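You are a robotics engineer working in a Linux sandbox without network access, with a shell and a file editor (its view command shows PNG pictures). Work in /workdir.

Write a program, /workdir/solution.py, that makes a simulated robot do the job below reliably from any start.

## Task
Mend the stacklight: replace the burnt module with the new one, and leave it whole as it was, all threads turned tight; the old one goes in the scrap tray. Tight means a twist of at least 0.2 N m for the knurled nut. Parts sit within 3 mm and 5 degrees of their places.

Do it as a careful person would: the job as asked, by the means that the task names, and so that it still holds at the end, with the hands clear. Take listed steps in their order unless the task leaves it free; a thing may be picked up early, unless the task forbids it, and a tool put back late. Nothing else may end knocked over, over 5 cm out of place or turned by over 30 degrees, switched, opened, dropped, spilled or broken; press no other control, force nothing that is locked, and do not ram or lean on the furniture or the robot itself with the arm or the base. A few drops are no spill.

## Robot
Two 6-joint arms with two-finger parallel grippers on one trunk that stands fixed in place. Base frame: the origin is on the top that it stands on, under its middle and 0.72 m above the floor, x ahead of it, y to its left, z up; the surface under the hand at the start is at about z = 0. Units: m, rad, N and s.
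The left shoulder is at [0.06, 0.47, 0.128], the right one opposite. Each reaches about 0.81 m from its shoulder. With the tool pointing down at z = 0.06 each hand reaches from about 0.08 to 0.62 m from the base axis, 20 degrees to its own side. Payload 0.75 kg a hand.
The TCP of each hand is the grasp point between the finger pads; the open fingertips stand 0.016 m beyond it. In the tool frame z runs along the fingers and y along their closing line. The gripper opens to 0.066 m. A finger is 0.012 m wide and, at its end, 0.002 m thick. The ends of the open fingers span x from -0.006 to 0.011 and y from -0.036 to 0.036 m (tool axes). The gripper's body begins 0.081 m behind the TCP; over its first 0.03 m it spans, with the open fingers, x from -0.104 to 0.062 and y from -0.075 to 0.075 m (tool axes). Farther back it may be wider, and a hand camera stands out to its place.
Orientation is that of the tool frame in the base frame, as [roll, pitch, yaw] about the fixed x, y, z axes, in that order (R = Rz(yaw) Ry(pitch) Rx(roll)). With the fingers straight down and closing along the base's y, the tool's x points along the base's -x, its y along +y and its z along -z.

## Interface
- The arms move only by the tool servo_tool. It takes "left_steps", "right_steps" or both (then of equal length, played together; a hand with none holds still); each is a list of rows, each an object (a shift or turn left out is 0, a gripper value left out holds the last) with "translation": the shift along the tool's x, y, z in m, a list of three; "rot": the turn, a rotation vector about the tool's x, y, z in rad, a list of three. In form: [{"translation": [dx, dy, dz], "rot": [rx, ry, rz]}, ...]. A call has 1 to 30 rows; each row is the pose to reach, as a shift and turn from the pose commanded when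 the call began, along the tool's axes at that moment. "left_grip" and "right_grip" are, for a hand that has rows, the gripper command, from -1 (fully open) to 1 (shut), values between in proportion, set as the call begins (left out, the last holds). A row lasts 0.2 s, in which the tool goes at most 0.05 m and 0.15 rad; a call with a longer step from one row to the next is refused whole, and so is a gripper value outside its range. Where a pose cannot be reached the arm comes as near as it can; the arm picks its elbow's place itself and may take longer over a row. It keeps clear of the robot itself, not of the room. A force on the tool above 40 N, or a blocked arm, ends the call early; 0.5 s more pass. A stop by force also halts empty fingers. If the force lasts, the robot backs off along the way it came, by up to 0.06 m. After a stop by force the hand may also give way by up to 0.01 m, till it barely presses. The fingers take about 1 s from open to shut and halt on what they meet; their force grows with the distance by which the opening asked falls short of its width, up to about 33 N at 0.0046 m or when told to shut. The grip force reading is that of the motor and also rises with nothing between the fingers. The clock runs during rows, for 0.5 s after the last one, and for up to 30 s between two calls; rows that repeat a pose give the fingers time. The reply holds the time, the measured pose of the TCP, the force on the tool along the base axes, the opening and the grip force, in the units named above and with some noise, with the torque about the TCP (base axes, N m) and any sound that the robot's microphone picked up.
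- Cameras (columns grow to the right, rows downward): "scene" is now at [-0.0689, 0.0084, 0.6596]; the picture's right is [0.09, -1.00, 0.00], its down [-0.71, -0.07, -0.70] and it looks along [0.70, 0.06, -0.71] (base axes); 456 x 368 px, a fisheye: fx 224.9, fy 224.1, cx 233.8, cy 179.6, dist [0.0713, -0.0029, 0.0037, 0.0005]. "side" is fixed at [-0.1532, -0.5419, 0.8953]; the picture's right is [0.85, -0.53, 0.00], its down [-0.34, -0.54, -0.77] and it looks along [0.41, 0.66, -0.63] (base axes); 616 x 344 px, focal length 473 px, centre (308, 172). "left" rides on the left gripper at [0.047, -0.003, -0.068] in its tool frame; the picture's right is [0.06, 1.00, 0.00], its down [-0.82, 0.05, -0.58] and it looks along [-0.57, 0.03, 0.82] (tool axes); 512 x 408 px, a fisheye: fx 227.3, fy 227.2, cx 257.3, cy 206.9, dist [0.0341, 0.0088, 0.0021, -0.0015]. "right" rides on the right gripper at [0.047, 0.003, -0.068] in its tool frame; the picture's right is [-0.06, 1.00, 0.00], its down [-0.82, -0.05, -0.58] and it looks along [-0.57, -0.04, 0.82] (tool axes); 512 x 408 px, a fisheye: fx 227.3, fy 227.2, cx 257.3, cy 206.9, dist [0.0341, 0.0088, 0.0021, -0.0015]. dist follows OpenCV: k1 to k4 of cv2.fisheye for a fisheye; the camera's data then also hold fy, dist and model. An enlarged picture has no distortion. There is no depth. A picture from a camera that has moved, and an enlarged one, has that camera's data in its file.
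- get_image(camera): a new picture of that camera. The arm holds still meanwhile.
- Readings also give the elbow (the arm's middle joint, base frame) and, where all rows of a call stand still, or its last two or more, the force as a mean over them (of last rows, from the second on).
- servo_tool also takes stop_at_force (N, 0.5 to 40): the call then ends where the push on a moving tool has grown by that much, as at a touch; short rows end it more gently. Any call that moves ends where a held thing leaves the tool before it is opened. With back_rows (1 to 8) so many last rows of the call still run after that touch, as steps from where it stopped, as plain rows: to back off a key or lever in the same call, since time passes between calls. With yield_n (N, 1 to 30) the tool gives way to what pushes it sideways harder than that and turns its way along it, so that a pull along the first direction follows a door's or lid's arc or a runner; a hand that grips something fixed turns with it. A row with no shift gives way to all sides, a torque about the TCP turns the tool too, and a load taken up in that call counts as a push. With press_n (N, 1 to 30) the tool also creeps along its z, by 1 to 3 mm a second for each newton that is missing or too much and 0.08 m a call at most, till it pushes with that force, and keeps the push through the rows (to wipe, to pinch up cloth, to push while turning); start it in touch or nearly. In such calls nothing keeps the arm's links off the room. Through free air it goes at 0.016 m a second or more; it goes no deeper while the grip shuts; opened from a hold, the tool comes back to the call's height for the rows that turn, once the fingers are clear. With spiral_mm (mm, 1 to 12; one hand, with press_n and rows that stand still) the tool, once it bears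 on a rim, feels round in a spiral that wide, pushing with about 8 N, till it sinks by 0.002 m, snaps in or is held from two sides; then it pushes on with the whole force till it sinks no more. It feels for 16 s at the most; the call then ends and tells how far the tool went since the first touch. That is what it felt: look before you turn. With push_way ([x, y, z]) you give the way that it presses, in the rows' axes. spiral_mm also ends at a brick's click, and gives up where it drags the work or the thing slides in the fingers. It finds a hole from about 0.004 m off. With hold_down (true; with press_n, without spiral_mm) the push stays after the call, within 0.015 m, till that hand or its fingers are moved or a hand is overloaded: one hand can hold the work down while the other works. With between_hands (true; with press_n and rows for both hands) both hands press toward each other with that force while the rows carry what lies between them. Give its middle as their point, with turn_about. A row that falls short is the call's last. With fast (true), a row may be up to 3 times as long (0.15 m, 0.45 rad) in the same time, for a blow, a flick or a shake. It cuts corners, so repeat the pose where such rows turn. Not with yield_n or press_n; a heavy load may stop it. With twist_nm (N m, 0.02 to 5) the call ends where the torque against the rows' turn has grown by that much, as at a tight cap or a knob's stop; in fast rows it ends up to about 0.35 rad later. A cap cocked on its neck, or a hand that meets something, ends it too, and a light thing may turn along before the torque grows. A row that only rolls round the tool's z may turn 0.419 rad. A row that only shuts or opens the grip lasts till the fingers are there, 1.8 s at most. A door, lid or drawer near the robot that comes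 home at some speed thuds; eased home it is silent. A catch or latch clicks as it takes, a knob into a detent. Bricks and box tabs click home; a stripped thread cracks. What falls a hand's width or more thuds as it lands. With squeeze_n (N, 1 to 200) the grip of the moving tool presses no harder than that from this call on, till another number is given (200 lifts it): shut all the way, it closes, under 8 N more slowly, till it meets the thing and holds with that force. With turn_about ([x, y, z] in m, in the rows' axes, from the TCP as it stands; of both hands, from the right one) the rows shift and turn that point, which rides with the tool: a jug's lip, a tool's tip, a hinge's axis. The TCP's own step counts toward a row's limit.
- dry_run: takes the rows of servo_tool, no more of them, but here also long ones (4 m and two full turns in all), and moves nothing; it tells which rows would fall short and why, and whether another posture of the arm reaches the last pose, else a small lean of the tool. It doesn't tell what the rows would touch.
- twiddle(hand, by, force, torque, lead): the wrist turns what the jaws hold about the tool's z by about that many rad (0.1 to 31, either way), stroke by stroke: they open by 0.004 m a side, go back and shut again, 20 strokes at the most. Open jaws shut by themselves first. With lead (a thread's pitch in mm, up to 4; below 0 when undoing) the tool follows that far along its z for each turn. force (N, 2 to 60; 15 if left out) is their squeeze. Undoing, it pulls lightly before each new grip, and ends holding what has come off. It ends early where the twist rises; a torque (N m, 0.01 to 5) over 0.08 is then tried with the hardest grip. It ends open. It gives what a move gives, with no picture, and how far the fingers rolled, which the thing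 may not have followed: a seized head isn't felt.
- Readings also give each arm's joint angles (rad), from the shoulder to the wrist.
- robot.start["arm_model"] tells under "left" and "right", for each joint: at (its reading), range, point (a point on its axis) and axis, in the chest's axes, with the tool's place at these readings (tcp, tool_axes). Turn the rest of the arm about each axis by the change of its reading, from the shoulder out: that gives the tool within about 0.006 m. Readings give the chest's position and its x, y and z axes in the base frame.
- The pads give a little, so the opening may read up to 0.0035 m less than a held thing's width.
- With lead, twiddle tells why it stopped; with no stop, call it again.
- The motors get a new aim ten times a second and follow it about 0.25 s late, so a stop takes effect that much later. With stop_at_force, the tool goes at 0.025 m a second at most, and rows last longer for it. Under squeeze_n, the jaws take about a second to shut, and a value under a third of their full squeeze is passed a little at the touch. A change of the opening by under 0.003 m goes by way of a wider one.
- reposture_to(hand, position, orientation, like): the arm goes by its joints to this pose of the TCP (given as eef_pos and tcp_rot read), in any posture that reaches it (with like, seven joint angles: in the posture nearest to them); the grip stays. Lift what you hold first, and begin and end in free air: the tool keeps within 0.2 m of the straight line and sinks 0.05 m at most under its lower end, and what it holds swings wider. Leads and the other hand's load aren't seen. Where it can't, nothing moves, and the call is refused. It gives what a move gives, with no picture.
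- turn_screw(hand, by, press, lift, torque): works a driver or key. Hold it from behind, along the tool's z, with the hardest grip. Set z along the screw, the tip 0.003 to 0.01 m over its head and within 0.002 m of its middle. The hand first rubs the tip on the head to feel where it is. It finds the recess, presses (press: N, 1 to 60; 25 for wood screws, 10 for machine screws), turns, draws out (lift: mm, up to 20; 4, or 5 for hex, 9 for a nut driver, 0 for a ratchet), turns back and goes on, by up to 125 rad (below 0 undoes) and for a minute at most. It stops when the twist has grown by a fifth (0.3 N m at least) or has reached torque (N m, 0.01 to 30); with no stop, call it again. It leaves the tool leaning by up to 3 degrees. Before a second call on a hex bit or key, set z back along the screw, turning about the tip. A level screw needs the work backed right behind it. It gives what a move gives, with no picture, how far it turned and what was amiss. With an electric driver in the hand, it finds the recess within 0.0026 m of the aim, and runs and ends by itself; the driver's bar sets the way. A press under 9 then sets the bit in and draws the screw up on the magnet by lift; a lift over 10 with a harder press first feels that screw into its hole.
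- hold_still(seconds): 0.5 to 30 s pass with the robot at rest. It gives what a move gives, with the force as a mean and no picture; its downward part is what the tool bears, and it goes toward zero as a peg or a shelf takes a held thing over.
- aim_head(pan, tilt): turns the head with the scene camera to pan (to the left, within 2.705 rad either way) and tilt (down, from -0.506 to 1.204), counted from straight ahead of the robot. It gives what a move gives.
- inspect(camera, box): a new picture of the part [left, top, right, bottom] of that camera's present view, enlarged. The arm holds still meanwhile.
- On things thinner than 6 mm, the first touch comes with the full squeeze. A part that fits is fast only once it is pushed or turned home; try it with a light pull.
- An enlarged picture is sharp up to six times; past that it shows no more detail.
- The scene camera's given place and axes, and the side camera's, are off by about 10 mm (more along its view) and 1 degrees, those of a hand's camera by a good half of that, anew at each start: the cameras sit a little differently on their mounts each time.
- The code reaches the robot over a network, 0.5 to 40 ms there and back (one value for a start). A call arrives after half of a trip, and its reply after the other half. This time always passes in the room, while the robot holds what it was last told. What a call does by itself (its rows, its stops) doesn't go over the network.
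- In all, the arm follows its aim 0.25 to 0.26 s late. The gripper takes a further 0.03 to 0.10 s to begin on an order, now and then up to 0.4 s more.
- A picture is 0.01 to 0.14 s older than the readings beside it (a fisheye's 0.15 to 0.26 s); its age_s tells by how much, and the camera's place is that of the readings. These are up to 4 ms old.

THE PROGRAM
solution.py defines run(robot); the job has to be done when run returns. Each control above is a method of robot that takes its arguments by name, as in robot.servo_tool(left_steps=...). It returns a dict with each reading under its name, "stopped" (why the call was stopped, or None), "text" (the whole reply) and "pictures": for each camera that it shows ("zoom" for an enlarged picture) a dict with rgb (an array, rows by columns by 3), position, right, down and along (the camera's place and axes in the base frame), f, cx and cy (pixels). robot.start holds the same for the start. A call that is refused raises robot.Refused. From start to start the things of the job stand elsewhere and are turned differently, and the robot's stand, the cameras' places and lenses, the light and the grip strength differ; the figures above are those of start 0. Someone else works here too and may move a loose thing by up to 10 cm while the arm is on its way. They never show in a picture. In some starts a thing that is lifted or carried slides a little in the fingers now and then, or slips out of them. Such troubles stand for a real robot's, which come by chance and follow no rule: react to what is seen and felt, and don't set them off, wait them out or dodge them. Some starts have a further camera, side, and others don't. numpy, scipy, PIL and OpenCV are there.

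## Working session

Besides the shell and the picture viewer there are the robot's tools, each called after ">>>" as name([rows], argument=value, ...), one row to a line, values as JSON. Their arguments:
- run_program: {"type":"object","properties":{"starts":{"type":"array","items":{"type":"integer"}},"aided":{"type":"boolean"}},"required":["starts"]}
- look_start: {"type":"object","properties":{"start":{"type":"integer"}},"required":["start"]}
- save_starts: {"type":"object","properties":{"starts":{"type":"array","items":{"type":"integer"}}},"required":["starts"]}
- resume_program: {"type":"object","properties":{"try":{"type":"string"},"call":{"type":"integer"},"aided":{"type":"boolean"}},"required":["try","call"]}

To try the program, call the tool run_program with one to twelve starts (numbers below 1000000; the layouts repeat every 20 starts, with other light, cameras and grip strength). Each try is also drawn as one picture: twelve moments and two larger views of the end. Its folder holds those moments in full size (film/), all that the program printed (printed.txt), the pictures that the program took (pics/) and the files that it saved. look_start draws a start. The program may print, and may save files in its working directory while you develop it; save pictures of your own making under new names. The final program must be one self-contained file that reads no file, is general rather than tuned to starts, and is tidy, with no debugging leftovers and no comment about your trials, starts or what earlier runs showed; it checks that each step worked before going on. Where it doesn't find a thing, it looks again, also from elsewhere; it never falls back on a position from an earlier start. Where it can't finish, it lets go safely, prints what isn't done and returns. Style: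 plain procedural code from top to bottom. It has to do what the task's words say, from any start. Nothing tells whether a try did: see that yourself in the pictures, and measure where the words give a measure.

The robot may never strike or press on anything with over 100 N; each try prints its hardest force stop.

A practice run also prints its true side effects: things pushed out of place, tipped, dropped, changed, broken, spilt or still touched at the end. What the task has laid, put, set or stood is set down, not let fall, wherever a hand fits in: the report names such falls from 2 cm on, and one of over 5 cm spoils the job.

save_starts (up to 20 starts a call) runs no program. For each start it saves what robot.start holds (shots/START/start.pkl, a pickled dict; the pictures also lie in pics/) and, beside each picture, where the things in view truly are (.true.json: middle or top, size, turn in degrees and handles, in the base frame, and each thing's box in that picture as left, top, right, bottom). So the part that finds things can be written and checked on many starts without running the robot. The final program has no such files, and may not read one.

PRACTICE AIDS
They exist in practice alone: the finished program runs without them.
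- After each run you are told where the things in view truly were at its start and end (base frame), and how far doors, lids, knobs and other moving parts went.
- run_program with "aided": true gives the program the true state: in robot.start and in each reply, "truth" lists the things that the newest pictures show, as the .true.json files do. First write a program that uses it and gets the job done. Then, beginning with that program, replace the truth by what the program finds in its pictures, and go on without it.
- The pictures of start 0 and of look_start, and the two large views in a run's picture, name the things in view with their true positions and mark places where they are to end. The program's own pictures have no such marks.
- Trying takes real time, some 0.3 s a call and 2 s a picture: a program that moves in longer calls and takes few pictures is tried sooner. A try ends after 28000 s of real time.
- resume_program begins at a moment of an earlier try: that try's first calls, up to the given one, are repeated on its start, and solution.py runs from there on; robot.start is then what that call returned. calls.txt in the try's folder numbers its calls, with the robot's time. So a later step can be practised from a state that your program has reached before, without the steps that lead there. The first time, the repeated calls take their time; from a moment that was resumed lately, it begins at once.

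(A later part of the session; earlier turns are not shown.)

```bash
cd /workdir && sed -n 820,1250p src.py; cat dev/debug.py; cat mk.sh
```

```text
        shift(job, arm, 0.06 * UP)
        raise Setback(f"the {part.name} did not come to stand where it should")
    part.pose = (foot + part.height * upright, swing(UP, upright))
    part.gripped = axes
    let_go(job, arm, lead, 0.07)


def park(job, arm, part):
    """Sets the held part down on a free patch of the mat near the stacklight."""
    picture = survey(job)
    job.leaflet = np.vstack([job.leaflet, leaflet_points(picture)]) if not len(job.leaflet) else job.leaflet
    free = (top_view(picture, colour_masks(picture)["mat"], 0) > 0.5).astype(np.uint8)
    space = CELL * cv2.distanceTransform(cv2.medianBlur(free, 3), cv2.DIST_L2, 5)
    cost = apart(GRID, job.foot) + 0.3 * apart(GRID, job.worker.shoulder) - 0.5 * np.minimum(space, 0.09)
    cost[(space < 0.055) | (apart(GRID, job.foot) < 0.13) | (GRID[..., 0] < 0.1)] = np.inf
    for other in job.parts.values():
        if other is not part and other.place == "bench":
            cost[apart(GRID, other.pose[0]) < 0.085] = np.inf
    for _ in range(80):
        place, value = best_cell(-cost)
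        if not np.isfinite(value):
            break
        pose = set_down_pose(job, arm, part, place, [job.worker])
        if pose and plan_route(job, arm, above(pose, 0.06)) is not None:
            travel(job, arm, above(pose, 0.06))
            stand_on(job, arm, part, place, pose)
            part.place = "bench"
            return
        cost[apart(GRID, place) < 0.018] = np.inf
    raise GiveUp(f"there is no free place for the {part.name}")


def scrap(job, arm, part):
    """Sets the held part down in the tray."""
    for picture in vantage_pictures(job):
        tray = spot_tray(picture)
        if tray is not None:
            break
    else:
        raise GiveUp("the scrap tray is nowhere to be seen")
    pose = set_down_pose(job, arm, part, tray)
    if pose is None:
        raise GiveUp("the scrap tray is out of reach")
    travel(job, arm, above(pose, 0.075))
    picture = survey(job)
    if mean_around(top_view(picture, colour_masks(picture)["mat"], 0.02), 0, 0.045)[apart(GRID, tray) < CELL].max() > 0.03:
        travel(job, arm, above(over_stack(job), 0.02))
        raise Setback("the scrap tray has been moved")
    stand_on(job, arm, part, tray, pose)
    part.place = "tray"


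def plan_pick(job, part, picture):
    """The arm and tool axes for picking a part off the bench, and their lean; the working grip where there is room."""
    things = tall_things(job)
    centre = part.pose[0]
    clutter = 1 - top_view(picture, colour_masks(picture)["mat"], 0)
    shadow = unit((centre - picture.position) * [1, 1, 0]) * 0.3 * part.height
    clutter[apart(GRID, centre + shadow) < part.radius + 0.012] = 0
    clutter = mean_around(clutter, 0, 0.012)
    options = []
    for arm in job.arms.values():
        outward = heading(centre - arm.shoulder)
        for lean in {job.lean, *np.radians([0, 15, -15, 25, -25, 35, -35])}:
            direct = arm is job.worker and lean == job.lean
            for spin in np.radians(np.arange(-150, 151, 15)):
                axes = swing(UP, bench_upright(job, arm, centre)) @ facing(outward + spin, lean)
                pose = grip_pose(part, part.pose, axes)
                gap = min(room(arm, above(pose, z), things) for z in (0, 0.035, 0.07))
                if gap < 0.006:
                    continue
                tips = [centre + side * (OPENING / 2 + 0.008) * axes[:, 1] for side in (-1, 1)]
                cells = np.round((np.array(tips) - GRID[0, 0])[:, :2] / CELL).astype(int)
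                crowd = clutter[tuple(np.clip(cells, 0, np.array(clutter.shape) - 1).T)].max()
                twist = abs(spin) if part.gripped is None else np.linalg.norm(turn_vector(axes @ part.gripped.T))
                cost = (0 if direct else 1 + 0.3 * (arm is not job.worker) + abs(lean)) + 0.15 * twist
                options.append((cost + 0.8 * crowd + 90 * max(0.028 - gap, 0), arm, axes, lean))
    return [option[1:] for option in sorted(options, key=lambda option: option[0])]


def hover_over(job, part, picture):
    """Brings a hand above where a part is thought to stand and measures it. Gives that arm and its axes, or None."""
    for span in ((0.03, 0.012), (0.012, 0.01)):
        for arm, axes, lean in plan_pick(job, part, picture)[:12]:
            pose = above(grip_pose(part, part.pose, axes), part.depth + 0.05)
            if plan_route(job, arm, pose) is not None:
                break
        else:
            return None
        guess = (part.pose[0], swing(UP, bench_upright(job, arm, part.pose[0])))
        travel(job, arm, pose)
        if arm.camera_error is None:
            calibrate_camera(job, arm)
        found = look_at(job, arm, part, guess, span, 0.03)
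        if found is None:
            return None
        part.pose, part.lean = found, lean
        grip = grip_pose(part, found, axes)
        if min(room(arm, above(grip, z), tall_things(job)) for z in (0, 0.03)) > 0.015:
            break
    return arm, axes


def find_on_bench(job, part):
    """Looks for a loose part until a hand hovers over it. Gives that arm and its axes."""
    last_seen = part.pose
    for picture in vantage_pictures(job):
        part.pose = last_seen
        for place in spot_part(job, picture, part):
            part.pose = (place, np.eye(3))
            hover = hover_over(job, part, picture)
            if hover:
                return hover
    part.pose = last_seen
    raise GiveUp(f"the {part.name} is nowhere to be found standing within reach")


def pick_up(job, part):
    """Lifts a part off the bench. Gives the arm that holds it."""
    arm, axes = find_on_bench(job, part)
    reach_around(job, arm, part, axes, 0.03)
    take_hold(job, arm, part)
    part.place = "hand"
    shift(job, arm, 0.06 * UP)
    return arm


# ---------------------------------------------------------------- work on the stacklight

def reach_on_stack(job, part):
    """Puts the working hand's open fingers around the topmost part of the stacklight."""
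    travel(job, job.worker, over_stack(job))
    pose = look_on_stack(job, part, (0.005, 0.009 if part.name == "nut" else 0.004))
    if pose is None:
        raise Setback(f"the {part.name} does not show on top of the stacklight")
    part.pose = pose
    reach_around(job, job.worker, part, job.work, 0.003)


def draw_off(job, part):
    """Draws the held part up off the rod."""
    arm = job.worker
    position, axes = tool_pose(job, arm)
    way = on_rod(job, ROD_TOP + 0.025) - position - axes @ foot_in_hand(part)
    part.place, part.lean = "hand", job.lean
    shift(job, arm, way, 0.015)
    look_in_hand(job, arm)


def take_off(job, part):
    reach_on_stack(job, part)
    take_hold(job, job.worker, part)
    job.seats[part.top] = part.pose[0]
    draw_off(job, part)


def enter_rod(job, part):
    """Lowers the held part until the rod's end is well inside its hole."""
    arm, upright = job.worker, job.upright[:, 2]
    depth = 0.004 if part.name == "nut" else 0.007
    across = 0.0013 * job.work[:, 1]
    along = np.cross(upright, across)
    for offset in (0 * along, 0 * along, along, -along, across, -across, 2 * along, -2 * along):
        look_in_hand(job, arm)
        end = on_rod(job, ROD_TOP) + offset
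        close_in(job, arm, holding_pose(part, end + 0.011 * upright, upright, job.work))
        lead = lower(job, arm, foot_in_hand(part), end - depth * upright, upright, 0.002)
        if not lead:
            return
        shift(job, arm, (lead + 0.022) * upright)
    raise Setback(f"the {part.name} does not go on to the rod")


def thread_on(job, part):
    """Slides the held part down the rod until it rests on the one below, and lets go."""
    arm, upright = job.worker, job.upright[:, 2]
    travel(job, arm, holding_pose(part, on_rod(job, ROD_TOP + 0.025), upright, job.work))
    enter_rod(job, part)
    if part.name == "nut":
        seat = on_rod(job, part.top - part.height)
    else:
        seat = job.seats[part.top] - part.height * upright
    position, axes = tool_pose(job, arm)
    way = seat + 0.01 * upright - position - axes @ foot_in_hand(part)
    if way[2] < -0.005:
        shift(job, arm, way, 0.012)
    lead = lower(job, arm, foot_in_hand(part), seat - 0.008 * upright, upright, 0.002, 0.0)
    position, axes = tool_pose(job, arm)
    gap = (position + axes @ foot_in_hand(part) - seat) @ upright
    if gap > (0.009 if part.name == "nut" else 0.004):
        raise Setback(f"the {part.name} sticks on the rod")
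    part.place = "stack"
    let_go(job, arm, lead, over_stack(job)[0][2] - position[2] + 0.003)
    if look_on_stack(job, part, (0.004, 0.009 if part.name == "nut" else 0.003)) is None:
        raise Setback(f"the {part.name} does not show in its place")


def stroke_span(job):
    """From which angle to which the working hand can turn about the rod, counted anticlockwise from its working pose."""
    others = tall_things(job)
    others = others[apart(others, job.foot) > 0.04]
    nut, limits = job.parts["nut"], []
    for way in (-0.1, 0.1):
        angle = 0.0
        while abs(angle) < 3:
            axes = turn((angle + way) * job.upright[:, 2]) @ job.work
            pose = grip_pose(nut, (on_rod(job, nut.top + 0.011), job.upright), axes)
            if room(job.worker, pose, others) < 0.015 or room(job.worker, above(pose, -0.011), others) < 0.015:
                break
            angle += way
        limits.append(angle)
    return limits


def spin_hand(job, angle, follow=False, step=None, **options):
    """Turns the working hand anticlockwise about the rod, following the thread if asked. False where it was stopped."""
    arm, nut = job.worker, job.parts["nut"]
    position, axes = arm.aim
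    axis = job.upright[:, 2] if job.lean else -axes[:, 2]
    count = max(int(np.ceil(abs(angle) / min(step or 1, 0.14 if job.lean else 0.4))), 1)
    poses = []
    for turned in angle * np.arange(1, count + 1) / count:
        new = turn(turned * axis) @ axes
        poses.append((position + (axes - new) @ pad_point(nut) + follow * turned * PITCH / (2 * np.pi) * axis, new))
    return play(job, arm, poses, **options)


def hand_angle(job, span):
    """How far the working hand stands turned anticlockwise from its working pose."""
    closing, home = job.worker.aim[1][:, 1], job.work[:, 1]
    angle = np.arctan2(np.cross(home, closing) @ job.upright[:, 2], home @ closing)
    middle = np.mean(span)
    return middle + (angle - middle + np.pi) % (2 * np.pi) - np.pi


def regrip_nut(job, span, angle):
    """Lets go of the nut, turns the hand to that angle, centres it on the nut and grips. Gives how far the nut is out."""
    arm, nut = job.worker, job.parts["nut"]
    set_fingers(job, arm, 0.046 if job.lean else 0.038)
    spin_hand(job, angle - hand_angle(job, span))
    pose = look_at(job, arm, nut, (nut.pose[0], job.upright), (0.005, 0.004), 0.003)
    if pose is None:
        raise Setback("the nut does not show between the fingers")
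    nut.pose = pose
    position, axes = tool_pose(job, arm)
    off = grip_pose(nut, pose, axes)[0] - position
    if np.linalg.norm(off) > 0.0012:
        shift(job, arm, 0.8 * off)
    take_hold(job, arm, nut)
    return (pose[0] - job.nut_home) @ job.upright[:, 2]


def nut_comes_off(job):
    """Tries the gripped nut with a light pull."""
    arm, upright = job.worker, job.upright[:, 2]
    before, pull = tool_pose(job, arm)[0], 0.005 + slack(arm)
    shift(job, arm, pull * upright, 0.005)
    if (tool_pose(job, arm)[0] - before) @ upright > 0.0035:
        return True
    shift(job, arm, -pull * upright)
    return False


def unscrew(job):
    """Undoes the nut stroke by stroke and lifts it off."""
    nut, span = job.parts["nut"], stroke_span(job)
    reach_on_stack(job, nut)
    for _ in range(int(90 / (span[1] - span[0]))):
        out = regrip_nut(job, span, span[0])
        spin_hand(job, span[1] - span[0], follow=True)
        if out > 0.004:
            spin_hand(job, 0)
            if nut_comes_off(job):
                draw_off(job, nut)
                spin_hand(job, -hand_angle(job, span))
                return
    raise GiveUp("the nut does not come off")


def wrist_twist(job):
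    """The torque that the wrist gives clockwise about the fingers."""
    return float(-np.array(job.reading[job.worker.name + "_torque"]) @ tool_pose(job, job.worker)[1][:, 2])


def screw_tight(job):
    """Runs the nut down stroke by stroke and turns it tight."""
    arm, nut, span = job.worker, job.parts["nut"], stroke_span(job)
    reach_on_stack(job, nut)
    for _ in range(int(110 / (span[1] - span[0]))):
        out = regrip_nut(job, span, span[1])
        free = min(span[1] - span[0], (out - 0.0012) / PITCH * 2 * np.pi)
        print("out", out)
        if free > 0.3:
            spin_hand(job, -free, follow=True)
        while hand_angle(job, span) > span[0] + 0.15:
            spin_hand(job, -0.15, follow=True)
            print("twist", round(hand_angle(job, span), 2), job.reading[arm.name + "_joint angles"][6], round(wrist_twist(job), 3))
            if abs(wrist_twist(job)) > TIGHT:
                set_fingers(job, arm, 0.046)
                spin_hand(job, -hand_angle(job, span))
                let_go(job, arm, 0, 0.04)
                return
    raise GiveUp("the nut does not come tight")


# ---------------------------------------------------------------- the job

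def regain_footing(job, part):
    """After a setback: frees a hand that holds nothing sure, and finds out where the part in work now is."""
    for arm in job.arms.values():
        if arm.held is not None and grip_width(job, arm) > 2 * arm.held.radius - 0.008 and part.place == "hand":
            return
        if grip_width(job, arm) < OPENING - 0.004:
            set_fingers(job, arm, OPENING)
        height = over_stack(job)[0][2] if apart(arm.aim[0], job.foot) < 0.03 else 0.09
        if arm.aim[0][2] < height:
            shift(job, arm, (height - arm.aim[0][2]) * UP)
    if part.place in ("hand", "stack"):
        if part.place == "hand":
            part.pose = (job.worker.aim[0], np.eye(3))
        part.place = "stack"
        travel(job, job.worker, over_stack(job))
        if look_on_stack(job, part, (0.005, 0.009 if part.name == "nut" else 0.003)) is None:
            part.place = "bench"


def bring(job, part, goal):
    """Takes a part from wherever it is to the goal: "bench", "tray" or "stack"."""
    setbacks = 0
    while part.place != goal:
        try:
            arm = next((arm for arm in job.arms.values() if arm.held is part), None)
            if part.place == "stack" and part.name == "nut":
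                unscrew(job)
            elif part.place == "stack":
                take_off(job, part)
            elif arm is None:
                pick_up(job, part)
            elif goal == "tray":
                scrap(job, arm, part)
            elif goal == "stack" and arm is job.worker and part.lean == job.lean:
                thread_on(job, part)
            else:
                park(job, arm, part)
        except Setback as setback:
            print(f"Setback: {setback}.")
            setbacks += 1
            if setbacks > 6:
                raise GiveUp(str(setback)) from setback
            regain_footing(job, part)


def run(robot):
    parts = {name: Record(name=name, place="bench" if name == "new module" else "stack", pose=None, in_hand=None,
                          gripped=None, lean=0.0, **shape) for name, shape in PARTS.items()}
    job = Record(robot=robot, reading=robot.start, parts=parts, seats={}, scene_error=np.zeros(3),
                 arms={hand: describe_arm(robot.start, hand) for hand in HANDS})
    steps = [(name, "bench") for name in ("nut", "cover", "buzzer", "red module")] + [("burnt module", "tray")]
    steps += [(name, "stack") for name in ("new module", "red module", "buzzer", "cover", "nut")]
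    try:
        find_stacklight(job)
        while steps:
            bring(job, parts[steps[0][0]], steps[0][1])
            steps.pop(0)
        screw_tight(job)
        travel(job, job.worker, job.worker.home)
        print("The stacklight is mended.")
    except (GiveUp, Setback) as trouble:
        print(f"Stopped: {trouble}. Not done: {steps}")


# ================= development wrapper (not part of the final program)
import pickle as _pk, time as _time, traceback as _tb
np.set_printoptions(precision=4, suppress=True, linewidth=200)
_D = Record(job=None, fits=[], n=0, truth={}, moves=[], last=None)
_NAMES = {'nut': 'knurled nut', 'cover': 'stacklight cover', 'buzzer': 'buzzer module'}
def _t():
    return round(_D.job.reading['t'], 1) if _D.job else 0
class _Rob:
    def __init__(s, r): s.r = r; s.start = r.start; s.Refused = r.Refused
    def __getattr__(s, n):
        f = getattr(s.r, n)
        def g(**k):
            _D.n += 1
            r = f(**k)
            for t in r.get('truth', []) or []:
                _D.truth[t['name']] = t
            if n == 'servo_tool':
                h = 'left' if 'left_steps' in k else 'right'
                extra = [l for l in r['text'].split('\n') if l and not l.startswith(('left_', 'right_', 'chest', 'head', 't:', 'stop', 'left joints', 'right joints'))]
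                if r['stopped'] or extra: print(f'   [{_D.n}] t={r["t"]} STOP', r['stopped'], extra)
                _D.moves.append((_D.n, r['t'], h, len(k[h + '_steps']), k[h + '_steps'][-1], k.get(h + '_grip'), r[h + '_eef_pos'], r[h + '_tcp_rot'], r[h + '_force'], r[h + '_torque'], r[h + '_grip_width'], r[h + '_joint angles']))
            return r
        return g
_fit0 = fit_outline
def fit_outline(picture, outline, pose, span, tilt, spins=(0.0,)):
    out = _fit0(picture, outline, pose, span, tilt, spins)
    (c, R), q = out
    _D.last = (picture, c, R, q, pixels(picture, c + outline((picture.position - c) @ R)[0] @ R.T))
    return out
def _keep(tag, extra):
    picture, c, R, q, uv = _D.last
    d = {k: v for k, v in vars(picture).items() if k not in ('tones', 'rgb')}
    _D.fits.append(dict(n=_D.n, tag=tag, png=cv2.imencode('.png', picture.rgb)[1], pic=d, c=c, R=R, q=q, uv=uv, **extra))
_look0 = look_at
def look_at(job, arm, part, guess, span, tilt, more_rings=()):
    r = _look0(job, arm, part, guess, span, tilt, more_rings)
    picture, c, R, q, uv = _D.last
    t = _D.truth.get(_NAMES.get(part.name, part.name)); s = ''
    if t and 'centre' in t:
        s = f"true {t['centre']} yaw {t['yaw']} tilt {t['tilt']} err {((c - t['centre'] - UP * part.height / 2) * 1e3).round(1)}"
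    p, A = picture.tool
    print(f'   [{_D.n}] look {part.name} q={q:.2f} d={((c - guess[0]) * 1e3).round(1)} tilt={np.degrees(R[:2, 2]).round(1)} hand={((c - p) @ A * 1e3).round(1)} {s}')
    _keep(part.name, dict(guess=guess, span=span, tilt=tilt, more=more_rings, truth=t, held=arm.held is not None))
    return r
_cal0 = calibrate_camera
def calibrate_camera(job, arm):
    _cal0(job, arm); print('   camera', arm.name, (arm.camera_error * 1e3).round(1), round(_D.last[3], 2)); _keep('fingers', {})
_lower0 = lower
def lower(job, arm, point, goal, axis, *a, **k):
    n = _D.n; r = _lower0(job, arm, point, goal, axis, *a, **k); p, A = tool_pose(job, arm)
    print(f'   [{n + 1}-{_D.n}] lower lead={r * 1e3:.1f} off={((p + A @ point - goal) * 1e3).round(1)} F={job.reading[arm.name + "_force"]}')
    return r
def _wrap(name):
    f = globals()[name]
    def g(job, *a, **k):
        _D.job = job
        print(f'[{_D.n}] t={_t()} {name}', *[x.name for x in a if hasattr(x, 'name')], *[x for x in a if isinstance(x, str)])
        r = f(job, *a, **k)
        if name in ('choose_worker',): print('   ->', r[0].name, np.degrees(r[1:]))
        if name in ('stroke_span', 'nut_comes_off'): print('   ->', r)
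        if name == 'find_stacklight': print('   -> scene_error', job.scene_error, 'nut', job.nut_home)
        return r
    globals()[name] = g
for _n in ('find_stacklight', 'choose_worker', 'unscrew', 'stroke_span', 'nut_comes_off', 'take_off', 'park', 'scrap', 'pick_up', 'thread_on', 'screw_tight', 'regain_footing'):
    if _n in globals(): _wrap(_n)
_run0 = run
def run(robot):
    try:
        _run0(_Rob(robot))
    except Exception:
        print(_tb.format_exc()[-1500:])
    finally:
        _pk.dump((_D.fits, _D.moves), open('dbg.pkl', 'wb'))
        print('END t', _t(), 'calls', _D.n)
#!/bin/sh
cd /workdir; cat src.py dev/debug.py > solution.py; python3 -c "import solution"
```

```bash
cd /workdir && cat dev/moves.py; cat runs/016_start0/printed.txt | cut -c1-230 | head -120
```

```text
import pickle,sys,numpy as np
from scipy.spatial.transform import Rotation as Rot
np.set_printoptions(precision=1,suppress=True,linewidth=200)
fits,moves=pickle.load(open(sys.argv[1]+'/dbg.pkl','rb')); a,b=int(sys.argv[2]),int(sys.argv[3]); last={}
for n,t,h,k,row,g,p,r,F,T,w,q in moves:
    R=Rot.from_euler('xyz',r).as_matrix(); p=np.array(p)
    if a<=n<=b and h in last:
        p0,R0=last[h]; print(n,f'{t:.1f}',h[0],k,'cmd',R0@row['translation']*1e3,'got',(p-p0)*1e3,'p',p*1e3,'F',np.array(F),'Tz %.2f'%(np.array(T)@R[:,2]),'q6',q[6],'w',w,'' if g is None else f'grip {g:.1f}')
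    last[h]=p,R
[0] t=0.0 find_stacklight
   [1] t=2.6 STOP None ["left joints allow a turn about the tool's z of: [2.967, -2.967]"]
   [2] t=3.5 STOP None ["right joints allow a turn about the tool's z of: [2.967, -2.967]"]
[6] t=3.5 choose_worker
   -> left [-60.   0.]
   [7] t=9.2 STOP None ["left joints allow a turn about the tool's z of: [2.967, -2.967]"]
   camera left [ 5.  -1.4  2.4] 0.98
   [9] look nut q=0.97 d=[ 4.9 -2.1  0.6] tilt=[-0.3  0. ] hand=[-5.6  2.8 52.8] true [0.266, 0.14, 0.21] yaw -90.0 tilt 0 err [-1.1 -1.1  0.6]
   [10] t=13.4 STOP None ["left joints allow a turn about the tool's z of: [2.967, -2.967]"]
   [11] look nut q=0.86 d=[ 1.4 -2.1 -4.1] tilt=[-0.2  0.2] hand=[-0.   2.5 43.4] true [0.266, 0.14, 0.21] yaw -90.0 tilt 0 err [ 0.3 -3.3 -3.5]
   [12] t=15.3 STOP None ["left joints allow a turn about the tool's z of: [2.967, -2.967]"]
   [13] look nut q=0.86 d=[-0.5  1.8 -0.1] tilt=[-0.2 -0.2] hand=[ 2.   0.8 23.4] true [0.266, 0.14, 0.21] yaw -90.0 tilt 0 err [-0.2 -1.5 -3.5]
   -> scene_error [ 0.0088 -0.0025  0.    ] nut [0.2658 0.1385 0.2175]
[13] t=15.3 unscrew
[13] t=15.3 stroke_span
   -> [-2.700000000000001, 2.800000000000001]
   [14] t=16.8 STOP None ["left joints allow a turn about the tool's z of: [2.967, -2.967]"]
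   [15] look nut q=0.80 d=[-0.2  0.9  6.6] tilt=[-0.1 -0.7] hand=[ 0.1 -0.  25.8] true [0.266, 0.14, 0.21] yaw -90.0 tilt 0 err [-0.3 -0.6  3.1]
   [16] t=18.4 STOP None ["left joints allow a turn about the tool's z of: [2.967, -2.967]"]
   [17] look nut q=0.85 d=[-1.4 -0.2 -1.8] tilt=[-1.   1.8] hand=[ 0.6 -0.4 29. ] true [0.266, 0.14, 0.21] yaw -90.0 tilt 0 err [-1.7 -0.8  1.3]
   [18] t=19.9 STOP None ["left joints allow a turn about the tool's z of: [2.967, -2.967]"]
   [19] t=20.6 STOP None ["left joints allow a turn about the tool's z of: [2.967, -2.967]"]
   [20] t=21.3 STOP None ["left joints allow a turn about the tool's z of: [2.967, -2.967]"]
   [21] t=22.0 STOP None ["left joints allow a turn about the tool's z of: [2.967, -2.967]"]
   [22] t=22.7 STOP None ["left joints allow a turn about the tool's z of: [2.967, -2.967]"]
   [23] t=23.4 STOP None ["left joints allow a turn about the tool's z of: [2.967, -2.967]"]
   [24] t=24.2 STOP None ["left joints allow a turn about the tool's z of: [2.967, -2.967]"]
   [18-24] lower lead=0.0 off=[-0.2 -0.4  0.3] F=[3.4, -6.3, 3.4]
   [25] t=25.3 STOP None ["left joints allow a turn about the tool's z of: [2.967, -2.967]"]
   [26] t=27.2 STOP None ["left joints allow a turn about the tool's z of: [0.175, -5.76]"]
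   [27] look nut q=0.79 d=[-0.5  2.1 -2.1] tilt=[-0.2 -0.1] hand=[-0.6 -1.7  3.6] true [0.266, 0.14, 0.21] yaw -90.0 tilt 0 err [-2.3  1.3 -0.8]
   [28] t=28.4 STOP None ["left joints allow a turn about the tool's z of: [0.175, -5.76]"]
   [29] t=29.6 STOP None ["left joints allow a turn about the tool's z of: [0.175, -5.76]"]
   [30] t=32.9 STOP None ["left joints allow a turn about the tool's z of: [5.76, -0.175]"]
   [31] t=33.8 STOP None ["left joints allow a turn about the tool's z of: [5.76, -0.175]"]
   [32] t=37.1 STOP None ["left joints allow a turn about the tool's z of: [0.175, -5.76]"]
   [33] look nut q=0.62 d=[ 0.2 -0.8  2.2] tilt=[-0.1 -0.9] hand=[ 2.2  0.7 -1. ] true [0.266, 0.14, 0.211] yaw -135.0 tilt 0 err [-2.1  0.4  0.4]
   [34] t=38.7 STOP None ["left joints allow a turn about the tool's z of: [0.175, -5.76]"]
   [35] t=39.8 STOP None ["left joints allow a turn about the tool's z of: [0.175, -5.76]"]
   [36] t=43.2 STOP None ["left joints allow a turn about the tool's z of: [5.76, -0.175]"]
   [37] t=43.9 STOP None ["left joints allow a turn about the tool's z of: [5.76, -0.175]"]
[37] t=43.9 nut_comes_off
   [38] t=45.2 STOP None ["left joints allow a turn about the tool's z of: [5.76, -0.175]"]
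   [39] t=46.0 STOP None ["left joints allow a turn about the tool's z of: [5.76, -0.175]"]
   -> False
   [40] t=46.9 STOP None ["left joints allow a turn about the tool's z of: [5.76, -0.175]"]
   [41] t=50.2 STOP None ["left joints allow a turn about the tool's z of: [0.175, -5.76]"]
   [42] look nut q=0.69 d=[0.2 0.1 1. ] tilt=[-0.1 -1.4] hand=[ 1.2 -0.4  2.8] true [0.266, 0.14, 0.212] yaw 178.0 tilt 0 err [-1.9  0.5  0.4]
   [43] t=51.8 STOP None ["left joints allow a turn about the tool's z of: [0.175, -5.76]"]
   [44] t=55.1 STOP None ["left joints allow a turn about the tool's z of: [5.76, -0.175]"]
   [45] t=55.8 STOP None ["left joints allow a turn about the tool's z of: [5.76, -0.175]"]
[45] t=55.8 nut_comes_off
   [46] t=57.1 STOP None ["left joints allow a turn about the tool's z of: [5.76, -0.175]"]
   [47] t=57.9 STOP None ["left joints allow a turn about the tool's z of: [5.76, -0.175]"]
   -> False
   [48] t=58.8 STOP None ["left joints allow a turn about the tool's z of: [5.76, -0.175]"]
   [49] t=62.1 STOP None ["left joints allow a turn about the tool's z of: [0.175, -5.76]"]
   [50] look nut q=0.78 d=[-1.2  0.3 -0.3] tilt=[-0.1 -0.2] hand=[ 0.3 -0.5  2.7] true [0.266, 0.14, 0.212] yaw 132.0 tilt 0 err [-3.1  0.8  0. ]
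   [51] t=63.3 STOP None ["left joints allow a turn about the tool's z of: [0.175, -5.76]"]
   [52] t=64.4 STOP None ["left joints allow a turn about the tool's z of: [0.175, -5.76]"]
   [53] t=67.7 STOP None ["left joints allow a turn about the tool's z of: [5.76, -0.175]"]
   [54] t=68.5 STOP None ["left joints allow a turn about the tool's z of: [5.76, -0.175]"]
[54] t=68.5 nut_comes_off
   [55] t=69.8 STOP None ["left joints allow a turn about the tool's z of: [5.76, -0.175]"]
   [56] t=70.5 STOP None ["left joints allow a turn about the tool's z of: [5.76, -0.175]"]
   -> False
   [57] t=71.4 STOP None ["left joints allow a turn about the tool's z of: [5.76, -0.175]"]
   [58] t=74.7 STOP None ["left joints allow a turn about the tool's z of: [0.175, -5.76]"]
   [59] look nut q=0.75 d=[ 0.5 -0.   0.4] tilt=[-0.2 -0.1] hand=[ 1.5 -0.6  3.1] true [0.266, 0.14, 0.213] yaw 87.0 tilt 0 err [-2.6  0.8 -0.5]
   [60] t=76.1 STOP None ["left joints allow a turn about the tool's z of: [0.175, -5.76]"]
   [61] t=79.4 STOP None ["left joints allow a turn about the tool's z of: [5.76, -0.175]"]
   [62] t=80.1 STOP None ["left joints allow a turn about the tool's z of: [5.76, -0.175]"]
[62] t=80.1 nut_comes_off
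   [63] t=81.5 STOP None ["left joints allow a turn about the tool's z of: [5.76, -0.175]"]
   [64] t=82.2 STOP None ["left joints allow a turn about the tool's z of: [5.76, -0.175]"]
   -> False
   [65] t=83.1 STOP None ["left joints allow a turn about the tool's z of: [5.76, -0.175]"]
   [66] t=86.4 STOP None ["left joints allow a turn about the tool's z of: [0.175, -5.76]"]
   [67] look nut q=0.67 d=[ 1.4 -0.6  2.8] tilt=[0.5 0.6] hand=[2.4 0.  1.5] true [0.266, 0.14, 0.214] yaw 40.0 tilt 0 err [-1.2  0.1  1.2]
   [68] t=87.7 STOP None ["left joints allow a turn about the tool's z of: [0.175, -5.76]"]
   [69] t=88.6 STOP None ["left joints allow a turn about the tool's z of: [0.175, -5.76]"]
   [70] t=91.9 STOP None ["left joints allow a turn about the tool's z of: [5.76, -0.175]"]
   [71] t=92.6 STOP None ["left joints allow a turn about the tool's z of: [5.76, -0.175]"]
[71] t=92.6 nut_comes_off
   [72] t=93.9 STOP None ["left joints allow a turn about the tool's z of: [5.76, -0.175]"]
   [73] t=94.7 STOP None ["left joints allow a turn about the tool's z of: [5.76, -0.175]"]
   -> False
   [74] t=95.6 STOP None ["left joints allow a turn about the tool's z of: [5.76, -0.175]"]
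   [75] t=98.9 STOP None ["left joints allow a turn about the tool's z of: [0.175, -5.76]"]
   [76] look nut q=0.78 d=[-1.5  0.8 -0.7] tilt=[-0.2 -0.2] hand=[1.1 0.7 3.1] true [0.266, 0.14, 0.215] yaw -3.0 tilt 0 err [-2.7  1.  -0.4]
   [77] t=100.5 STOP None ["left joints allow a turn about the tool's z of: [0.175, -5.76]"]
   [78] t=103.8 STOP None ["left joints allow a turn about the tool's z of: [5.76, -0.175]"]
   [79] t=104.5 STOP None ["left joints allow a turn about the tool's z of: [5.76, -0.175]"]
[79] t=104.5 nut_comes_off
   [80] t=105.8 STOP None ["left joints allow a turn about the tool's z of: [5.76, -0.175]"]
   -> True
   [81] t=107.0 STOP None ["left joints allow a turn about the tool's z of: [5.76, -0.175]"]
   [82] look nut q=0.72 d=[-0.5 -0.4 -0.3] tilt=[-0.5  1. ] hand=[1.2 0.1 3.3] true [0.266, 0.137, 0.252] yaw -49.0 tilt 1 err [-1.4  2.4 -0.4]
   [83] t=109.9 STOP None ["left joints allow a turn about the tool's z of: [2.967, -2.967]"]
[83] t=109.9 park left nut
   [85] t=113.4 STOP None ["left joints allow a turn about the tool's z of: [2.967, -2.967]"]
   [86] look nut q=0.71 d=[-0.7 -0.4 -0.3] tilt=[-0.4 -0.5] hand=[1.1 0.1 3.7] true [0.168, 0.278, 0.07] yaw 143.0 tilt 0 err [-0.6 -2.3 -0.3]
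   [87] t=115.2 STOP None ["left joints allow a turn about the tool's z of: [2.967, -2.967]"]
   [88] t=115.9 STOP None ["left joints allow a turn about the tool's z of: [2.967, -2.967]"]
   [89] t=116.7 STOP None ["left joints allow a turn about the tool's z of: [2.967, -2.967]"]
   [90] t=117.4 STOP None ["left joints allow a turn about the tool's z of: [2.967, -2.967]"]
   [91] t=118.1 STOP None ["left joints allow a turn about the tool's z of: [2.967, -2.967]"]
   [92] t=118.8 STOP None ["left joints allow a turn about the tool's z of: [2.967, -2.967]"]
   [93] t=119.5 STOP None ["left joints allow a turn about the tool's z of: [2.967, -2.967]"]
   [94] t=120.2 STOP None ["left joints allow a turn about the tool's z of: [2.967, -2.967]"]
   [95] t=120.9 STOP None ["left joints allow a turn about the tool's z of: [2.967, -2.967]"]
   [96] t=121.7 STOP None ["left joints allow a turn about the tool's z of: [2.967, -2.967]"]
   [97] t=122.4 STOP None ["left joints allow a turn about the tool's z of: [2.967, -2.967]"]
   [88-97] lower lead=4.5 off=[ 1.4 -2.2 16.6] F=[-3.1, 5.8, 26.0]
   [98] t=123.6 STOP None ["left joints allow a turn about the tool's z of: [2.967, -2.967]"]
   [99] t=125.3 STOP None ["left joints allow a turn about the tool's z of: [2.967, -2.967]"]
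[99] t=125.3 take_off cover
   [100] t=128.2 STOP None ["left joints allow a turn about the tool's z of: [2.967, -2.967]"]
   [101] look cover q=0.81 d=[ 1.4 -3.4  4.4] tilt=[-0.1  0.4] hand=[-4.8  2.1 52.5] true [0.266, 0.14, 0.194] yaw -90.0 tilt 0 err [ 1.3 -4.8  0.4]
   [102] t=129.6 STOP None ["left joints allow a turn about the tool's z of: [2.967, -2.967]"]
```

```bash
cd /workdir && python3 dev/moves.py runs/016_start0 85 200 | cut -c1-170; grep -v "STOP None" runs/016_start0/printed.txt | sed -n 38,100p | cut -c1-200
```

```text
85 113.4 l 12 cmd [ -98.   137.  -181.2] got [ -95.9  136.5 -181.9] p [168.6 275.1  84.4] F [ 4.1 -6.3 -0.2] Tz 0.00 q6 0.007 w 0.0247 
87 115.2 l 4 cmd [ -1.3   0.1 -40.6] got [ -0.5  -1.6 -36.4] p [168.1 273.5  48. ] F [ 1.  -1.1  4.5] Tz 0.06 q6 0.012 w 0.0247 
88 115.9 l 1 cmd [-0.3  0.5 -3. ] got [-0.6  0.6 -3.5] p [167.5 274.1  44.5] F [ 0.3 -0.7  4.4] Tz 0.03 q6 0.012 w 0.0247 
89 116.7 l 1 cmd [-0.1  0.3 -3. ] got [ 0.2  0.2 -3. ] p [167.7 274.3  41.5] F [ 0.8 -0.2  4.5] Tz 0.02 q6 0.012 w 0.0247 
90 117.4 l 1 cmd [-0.2  0.2 -3. ] got [-0.4  0.4 -2.6] p [167.3 274.7  38.9] F [1.6 0.  4.7] Tz 0.05 q6 0.012 w 0.0247 
91 118.1 l 1 cmd [-0.1  0.1 -3. ] got [ 0.  -0.1 -3.3] p [167.3 274.6  35.6] F [ 0.  -0.6  4. ] Tz 0.00 q6 0.012 w 0.0247 
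92 118.8 l 1 cmd [-0.1  0.2 -3. ] got [-0.1  0.1 -3.2] p [167.2 274.7  32.4] F [ 0.5 -1.5  5.2] Tz 0.07 q6 0.012 w 0.0247 
93 119.5 l 1 cmd [-0.   0.1 -3. ] got [ 0.1  0.1 -3. ] p [167.3 274.8  29.4] F [-1.2 -1.2  4.6] Tz -0.02 q6 0.01 w 0.0247 
94 120.2 l 1 cmd [-0.1  0.1 -3. ] got [-0.1  0.  -2.5] p [167.2 274.8  26.9] F [ 0.4 -0.4  4.5] Tz 0.03 q6 0.01 w 0.0247 
95 120.9 l 1 cmd [-0.   0.1 -3. ] got [ 0.   0.  -1.9] p [167.2 274.8  25. ] F [-0.7  2.1 14.4] Tz 0.02 q6 0.012 w 0.0247 
96 121.7 l 1 cmd [-0.   0.1 -3. ] got [ 0.5 -0.7 -0.9] p [167.7 274.1  24.1] F [-1.7  4.6 24.3] Tz -0.07 q6 0.017 w 0.0246 
97 122.4 l 1 cmd [-0.2  0.3 -3. ] got [ 0.6 -0.8 -1.7] p [168.3 273.3  22.4] F [-3.1  5.8 26. ] Tz -0.08 q6 0.017 w 0.0248 
98 123.6 l 1 cmd [-0.1  0.1  4.5] got [-1.5  2.7 -3.6] p [166.8 276.   18.8] F [ 1.5 -4.  -5.2] Tz 0.04 q6 -0.002 w 0.066 grip -1.0
99 125.3 l 6 cmd [-0.5 -0.1 70. ] got [-1.5  3.8 66.3] p [165.3 279.8  85.1] F [ 0.9 -1.4 -7.2] Tz 0.02 q6 -0.003 w 0.066 
100 128.2 l 11 cmd [ 100.5 -140.9  161.7] got [  97.8 -141.2  167.5] p [263.1 138.6 252.6] F [-5.8  8.9 -5.5] Tz -0.03 q6 -0.024 w 0.066 
102 129.6 l 3 cmd [  5.3  -5.1 -27.7] got [  6.8  -5.5 -23.7] p [269.9 133.1 228.9] F [ 0.  -0.9  5.4] Tz -0.03 q6 -0.033 w 0.066 
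104 130.8 l 1 cmd [-2.2  2.7 -4. ] got [-1.   1.7 -8.7] p [268.9 134.8 220.2] F [ 2.8 -5.3  5.2] Tz -0.04 q6 -0.033 w 0.066 
105 131.5 l 1 cmd [-1.4  1.2 -4. ] got [-1.   1.5 -7.1] p [267.9 136.3 213.1] F [ 5.9 -9.7  3.8] Tz 0.05 q6 -0.033 w 0.066 
106 132.2 l 1 cmd [-0.5 -0.1 -4. ] got [ 0.1 -0.2 -3.2] p [268.  136.1 209.9] F [ 4.8 -7.7  4.1] Tz -0.01 q6 -0.033 w 0.066 
107 132.9 l 1 cmd [-0.6  0.1 -4. ] got [-0.2 -0.1 -3.7] p [267.8 136.  206.2] F [ 5.3 -7.7  2.8] Tz 0.03 q6 -0.031 w 0.066 
108 133.6 l 1 cmd [-0.4  0.1 -2.6] got [-0.6  0.  -2.6] p [267.2 136.  203.6] F [ 5.  -7.7  3.1] Tz -0.01 q6 -0.03 w 0.066 
109 135.1 l 1 cmd [0. 0. 0.] got [-0.5 -0.2 -0.1] p [266.7 135.8 203.5] F [ 6.  -9.2  5.7] Tz 0.02 q6 -0.031 w 0.0529 grip 1.0
110 136.8 l 6 cmd [ 0.2  0.2 52.5] got [-0.8  2.  48.9] p [265.9 137.8 252.4] F [-2.3  2.1 -6.7] Tz 0.03 q6 -0.03 w 0.0529 
113 140.9 l 12 cmd [-155.4   51.  -181.9] got [-152.4   47.5 -173.6] p [113.5 185.3  78.8] F [ 1.  -1.   4.8] Tz 0.01 q6 0.01 w 0.0529 
115 142.3 l 4 cmd [ -2.2   0.  -45.8] got [ -2.3  -2.2 -41.4] p [111.2 183.1  37.4] F [ 0.1  3.4 19.3] Tz 0.16 q6 -0.002 w 0.0529 
116 143.1 l 1 cmd [-0.2  0.7 -3. ] got [-0.1 -0.6 -0.4] p [111.1 182.5  37. ] F [-0.9  4.  30.6] Tz 0.00 q6 0.0 w 0.0529 
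117 143.8 l 1 cmd [-0.1  0.9 -3. ] got [ 0.3 -0.3 -1.3] p [111.4 182.2  35.7] F [-0.1  3.3 32.1] Tz 0.03 q6 0.003 w 0.0532 
118 144.5 l 1 cmd [-0.2  1.  -3. ] got [ 0.1 -0.6 -1.3] p [111.5 181.6  34.4] F [-0.4  5.8 33.8] Tz 0.01 q6 0.005 w 0.0532 
119 145.2 l 1 cmd [-0.3  1.2 -3. ] got [-0.1  0.  -1.3] p [111.4 181.6  33.1] F [-1.   5.4 37.1] Tz -0.03 q6 0.007 w 0.0532 
120 145.9 l 1 cmd [-0.2  1.2 -3. ] got [ 0.4 -0.3 -1.6] p [111.8 181.3  31.5] F [-0.2  7.  38.4] Tz -0.02 q6 0.009 w 0.0531 
121 146.6 l 1 cmd [-0.4  1.3 -3.1] got [-0.3 -0.3 -1.7] p [111.5 181.   29.8] F [ 0.5  7.  38.6] Tz -0.09 q6 0.01 w 0.0531 
122 148.2 l 5 cmd [-1.3  3.  59.9] got [-3.1 15.4 35.8] p [108.4 196.4  65.6] F [ 0.8 -2.2 -7.1] Tz 0.01 q6 0.007 w 0.0528 
124 153.6 l 20 cmd [237.8  72.8   7.2] got [235.8  67.1  13.5] p [344.2 263.5  79.1] F [ 1.  -0.6  3.7] Tz 0.05 q6 0.005 w 0.0528 
126 155.3 l 4 cmd [  0.8   0.6 -52.9] got [  1.3  -1.3 -49.7] p [345.5 262.2  29.4] F [ 0.  -0.4 12.7] Tz 0.00 q6 0.007 w 0.0528 
127 156.0 l 1 cmd [-0.3  0.6 -3. ] got [ 0.9 -0.7  0. ] p [346.4 261.5  29.4] F [-2.   1.2 21. ] Tz 0.04 q6 0.005 w 0.0528 
128 156.8 l 1 cmd [-0.5  0.8 -3. ] got [ 0.2 -0.1 -0.1] p [346.6 261.4  29.3] F [-3.3 -0.2 26.6] Tz -0.01 q6 0.005 w 0.053 
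129 157.5 l 1 cmd [-0.6  0.8 -3. ] got [ 0.8 -0.3 -0.5] p [347.4 261.1  28.8] F [-3.3  1.3 31.3] Tz -0.05 q6 0.005 w 0.053 
130 158.2 l 1 cmd [-0.8  0.9 -3. ] got [ 0.1 -0.4 -1.4] p [347.5 260.7  27.4] F [-2.2 -0.6 32.4] Tz -0.01 q6 0.007 w 0.053 
131 158.9 l 1 cmd [-0.9  1.  -3. ] got [ 0.4  0.1 -1.2] p [347.9 260.8  26.2] F [-4.4  2.  33.7] Tz 0.02 q6 0.007 w 0.0529 
132 160.4 l 5 cmd [-1.9  1.5 60. ] got [-9.8 10.2 33.7] p [338.1 271.   59.9] F [ 1.4 -2.1 -7.5] Tz -0.04 q6 0.0 w 0.0529 
134 165.6 l 20 cmd [-230.6  -84.5    4.6] got [-225.5  -86.7   10.7] p [112.6 184.3  70.6] F [ 0.1 -0.4  3.3] Tz -0.05 q6 0.017 w 0.0529 
136 167.4 l 4 cmd [ -0.8  -0.5 -47.7] got [ -1.4  -1.8 -44.3] p [111.2 182.5  26.3] F [-0.4  2.  20.4] Tz 0.09 q6 -0.002 w 0.0529 
137 168.2 l 1 cmd [-0.   0.4 -3. ] got [ 0.2 -0.8  0.1] p [111.4 181.7  26.4] F [-1.   1.8 26.6] Tz -0.01 q6 0.002 w 0.0529 
138 168.9 l 1 cmd [-0.1  0.6 -3. ] got [ 0.4 -1.3 -0.7] p [111.8 180.4  25.7] F [ 0.8  3.8 28.2] Tz -0.13 q6 0.01 w 0.0529 
139 169.6 l 1 cmd [-0.2  1.  -3. ] got [ 0.2 -0.6 -1.6] p [112.  179.8  24.1] F [-2.7  6.9 33.1] Tz -0.13 q6 0.017 w 0.0523 
140 170.3 l 1 cmd [-0.2  1.2 -3. ] got [ 0.4 -0.5 -1. ] p [112.4 179.3  23.1] F [-0.8  7.2 35.2] Tz -0.11 q6 0.019 w 0.0522 
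141 171.0 l 1 cmd [-0.3  1.3 -3.1] got [ 0.3 -0.5 -1.5] p [112.7 178.8  21.6] F [-0.6  5.6 35.3] Tz -0.21 q6 0.023 w 0.0524 
142 171.7 l 1 cmd [-0.4  1.5 -3.1] got [ 0.1 -0.8 -2.6] p [112.8 178.   19. ] F [-0.5  3.8 35.8] Tz -0.19 q6 0.024 w 0.0519 
143 172.4 l 1 cmd [-0.5  1.7 -3.1] got [ 0.2  0.1 -1.4] p [113.  178.1  17.6] F [-0.6  2.5 36.4] Tz -0.22 q6 0.026 w 0.0521 
144 173.3 l 1 cmd [-0.5  1.6 -3.1] got [ 0.1 -0.1 -0.3] p [113.1 178.   17.3] F [ 0.7 -2.1  5.7] Tz 0.01 q6 0.024 w 0.0517 
145 174.2 l 1 cmd [-0.  -0.   0.1] got [5.4 0.9 0.3] p [118.5 178.9  17.6] F [ 4.2 -1.8  2.1] Tz 0.08 q6 0.014 w 0.0654 grip -1.0
146 175.9 l 6 cmd [-0.6 -0.1 70. ] got [-6.   1.5 63.6] p [112.5 180.4  81.2] F [-0.2 -2.4 -7.2] Tz 0.05 q6 0.024 w 0.0659 
147 179.2 l 13 cmd [153.3 -41.9 163.9] got [150.3 -40.4 169.9] p [262.8 140.  251.1] F [-5.3  8.4 -6.2] Tz 0.01 q6 -0.031 w 0.0659 
149 180.3 l 1 cmd [0. 0. 0.] got [ 0.2 -0.2  0.4] p [263.  139.8 251.5] F [-5.7  8.5 -5. ] Tz -0.02 q6 -0.031 w 0.0659 
151 181.6 l 1 cmd [0. 0. 0.] got [ 0.1 -0.1  0.1] p [263.1 139.7 251.6] F [-5.8  7.5 -5.3] Tz -0.01 q6 -0.031 w 0.0659 
153 183.4 l 5 cmd [  2.2  -2.9 -60.9] got [  4.1  -4.  -56.4] p [267.2 135.7 195.2] F [ 0.1 -0.5  4. ] Tz -0.01 q6 -0.031 w 0.0659 
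155 184.3 l 1 cmd [-0.7  1.3 -4. ] got [-0.3  0.5 -5.1] p [266.9 136.2 190.1] F [ 0.9 -1.7  3.7] Tz -0.04 q6 -0.031 w 0.0659 
156 185.0 l 1 cmd [-0.4  0.9 -4. ] got [-0.6  1.  -4.8] p [266.3 137.2 185.3] F [ 1.5 -3.   4.5] Tz 0.00 q6 -0.031 w 0.0659 
157 185.8 l 1 cmd [ 0.1  0.1 -4. ] got [ 0.3 -0.1 -3.3] p [266.6 137.1 182. ] F [ 0.2 -1.2  4.4] Tz -0.03 q6 -0.031 w 0.0659 
158 186.5 l 1 cmd [-0.2  0.2 -4. ] got [-0.7  0.7 -4.2] p [265.9 137.8 177.8] F [ 0.1 -1.8  3.8] Tz -0.02 q6 -0.031 w 0.0659 
159 187.2 l 1 cmd [ 0.4 -0.4 -4. ] got [ 0.7 -1.2 -3.1] p [266.6 136.6 174.7] F [ 0.  -2.1  4.5] Tz 0.03 q6 -0.031 w 0.0659 
160 187.9 l 1 cmd [-0.2  0.6 -4. ] got [-0.5  1.  -4.8] p [266.1 137.6 169.9] F [ 0.3 -0.5  4.3] Tz 0.00 q6 -0.031 w 0.0659 
161 188.6 l 1 cmd [ 0.2 -0.2 -4. ] got [-0.1 -0.1 -3. ] p [266.  137.5 166.9] F [-0.6 -1.3  4.3] Tz 0.00 q6 -0.031 w 0.0659 
162 189.3 l 1 cmd [ 0.3 -0.2 -4. ] got [ 0.4 -0.6 -4. ] p [266.4 136.9 162.9] F [ 0.8 -1.1  4.5] Tz -0.03 q6 -0.031 w 0.0659 
163 190.1 l 1 cmd [-0.   0.3 -3.1] got [ 0.1  0.4 -3.4] p [266.5 137.3 159.5] F [-0.2 -0.3  4.6] Tz -0.02 q6 -0.033 w 0.0659 
164 191.5 l 1 cmd [0. 0. 0.] got [ 0.4  0.3 -0.4] p [266.9 137.6 159.1] F [-0.1  0.6  6. ] Tz 0.02 q6 -0.031 w 0.0526 grip 1.0
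165 194.2 l 11 cmd [  0.2  -0.4 105.1] got [ 0.3 -0.5 97.3] p [267.2 137.1 256.4] F [-2.5  4.3 -6.2] Tz 0.01 q6 -0.031 w 0.0526 
[99] t=125.3 take_off cover
   [101] look cover q=0.81 d=[ 1.4 -3.4  4.4] tilt=[-0.1  0.4] hand=[-4.8  2.1 52.5] true [0.266, 0.14, 0.194] yaw -90.0 tilt 0 err [ 1.3 -4.8  0.4]
   [103] look cover q=0.80 d=[-1.1  2.8 -4.9] tilt=[-0.1  0.4] hand=[ 6.6 -0.3 33.9] true [0.266, 0.14, 0.194] yaw -90.0 tilt 0 err [ 0.2 -2.  -4.5]
   [104-108] lower lead=0.0 off=[-0.1 -0.1  0. ] F=[5.0, -7.7, 3.1]
   [111] look cover q=0.88 d=[-1.   0.5  3.5] tilt=[-0.2 -0.3] hand=[3.2 0.  4.9] true [0.264, 0.142, 0.242] yaw -90.0 tilt 0 err [-0.2 -1.7 -0.1]
[111] t=136.8 park left cover
   [114] look cover q=0.84 d=[-0.8 -0.2  0.7] tilt=[-0.7 -0.9] hand=[ 3.7 -0.   4.1] true [0.113, 0.19, 0.069] yaw -110.0 tilt 1 err [-0.8 -1.7  0.2]
   [116-121] lower lead=10.3 off=[ 1.  -5.1 34.6] F=[0.5, 7.0, 38.6]
Setback: the cover did not come to stand where it should.
[122] t=148.2 regain_footing cover
[122] t=148.2 park left cover
   [125] look cover q=0.93 d=[-1.  -0.1  7. ] tilt=[ 0.4 -0.4] hand=[ 4.4  0.1 -2.9] true [0.34, 0.267, 0.077] yaw -67.0 tilt 0 err [ 0.3 -1.4 -0.5]
   [127-131] lower lead=11.6 off=[ 3.5 -3.7 37.9] F=[-4.4, 2.0, 33.7]
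Setback: the cover did not come to stand where it should.
[132] t=160.4 regain_footing cover
[132] t=160.4 park left cover
   [135] look cover q=0.88 d=[-1.5  0.2  3.4] tilt=[-0.7 -0.7] hand=[ 5.  -0.3 -6.3] true [0.112, 0.191, 0.071] yaw -112.0 tilt 1 err [-1.7 -2.1  0.3]
   [144] t=173.3 STOP stopped in row 1 (left hand): the force on the tool passed its limit at 47 N (the readings are from after the stop); the commanded pose is now the measured one ["left joints allo
   [137-144] lower lead=0.1 off=[ 1.8 -6.3 32.1] F=[0.7, -2.1, 5.7]
[146] t=175.9 take_off buzzer
   [148] look buzzer q=0.44 d=[-0.3  0.2 -4. ] tilt=[-0.1  0. ] hand=[-2.6  2.7 70.8] true [0.111, 0.187, 0.011] yaw -113.0 tilt 0 err [154.6 -48.2 158.4]
Setback: the buzzer does not show on top of the stacklight.
[148] t=179.2 regain_footing buzzer
   [150] look buzzer q=0.43 d=[-2.7  3.  -5.9] tilt=[ 2.1 -0.2] hand=[ 1.3  2.  73. ] true [0.111, 0.187, 0.011] yaw -113.0 tilt 0 err [152.2 -45.5 156.6]
[150] t=180.3 take_off red module
   [152] look red module q=0.92 d=[-1.1 -0.1  3.3] tilt=[0.1 0.1] hand=[-2.1  1.9 85.9] true [0.266, 0.14, 0.15] yaw -90.0 tilt 0 err [-1.2 -1.4 -0.2]
   [154] look red module q=0.91 d=[ 0.6  0.5 -2. ] tilt=[-0.   0.1] hand=[ 3.8  0.6 31.5] true [0.266, 0.14, 0.15] yaw -90.0 tilt 0 err [-0.6 -0.9 -2.2]
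   [155-163] lower lead=0.0 off=[ 0.1 -0.  -0.3] F=[-0.2, -0.3, 4.6]
   [166] look red module q=0.86 d=[-0.6 -0.6  3.2] tilt=[ 0.5 -0.8] hand=[ 2.   0.1 -7.4] true [0.266, 0.14, 0.248] yaw -90.0 tilt 1 err [-0.4 -1.8 -0.1]
[166] t=194.2 park left red module
Traceback (most recent call last):
  File "solution.py", line 1259, in run
    _run0(_Rob(robot))
    ~~~~~^^^^^^^^^^^^^
  File "solution.py", line 1182, in run
    bring(job, parts[steps[0][0]], steps[0][1])
    ~~~~~^^^^^^^^^^^^^^^^^^^^^^^^^^^^^^^^^^^^^^
  File "solution.py", line 1163, in bring
    park(job, arm, part)
    ~~~~^^^^^^^^^^^^^^^^
  File "solution.py", line 1248, in g
    r = f(job, *a, **k)
  File "solution.py", line 837, in park
    cost[apart(GRID, other.pose[0]) < 0.085] = np.inf
                     ~~~~~~~~~~^^^
TypeError: 'NoneType' object is not subscriptable

END t 194.2 calls 167
```

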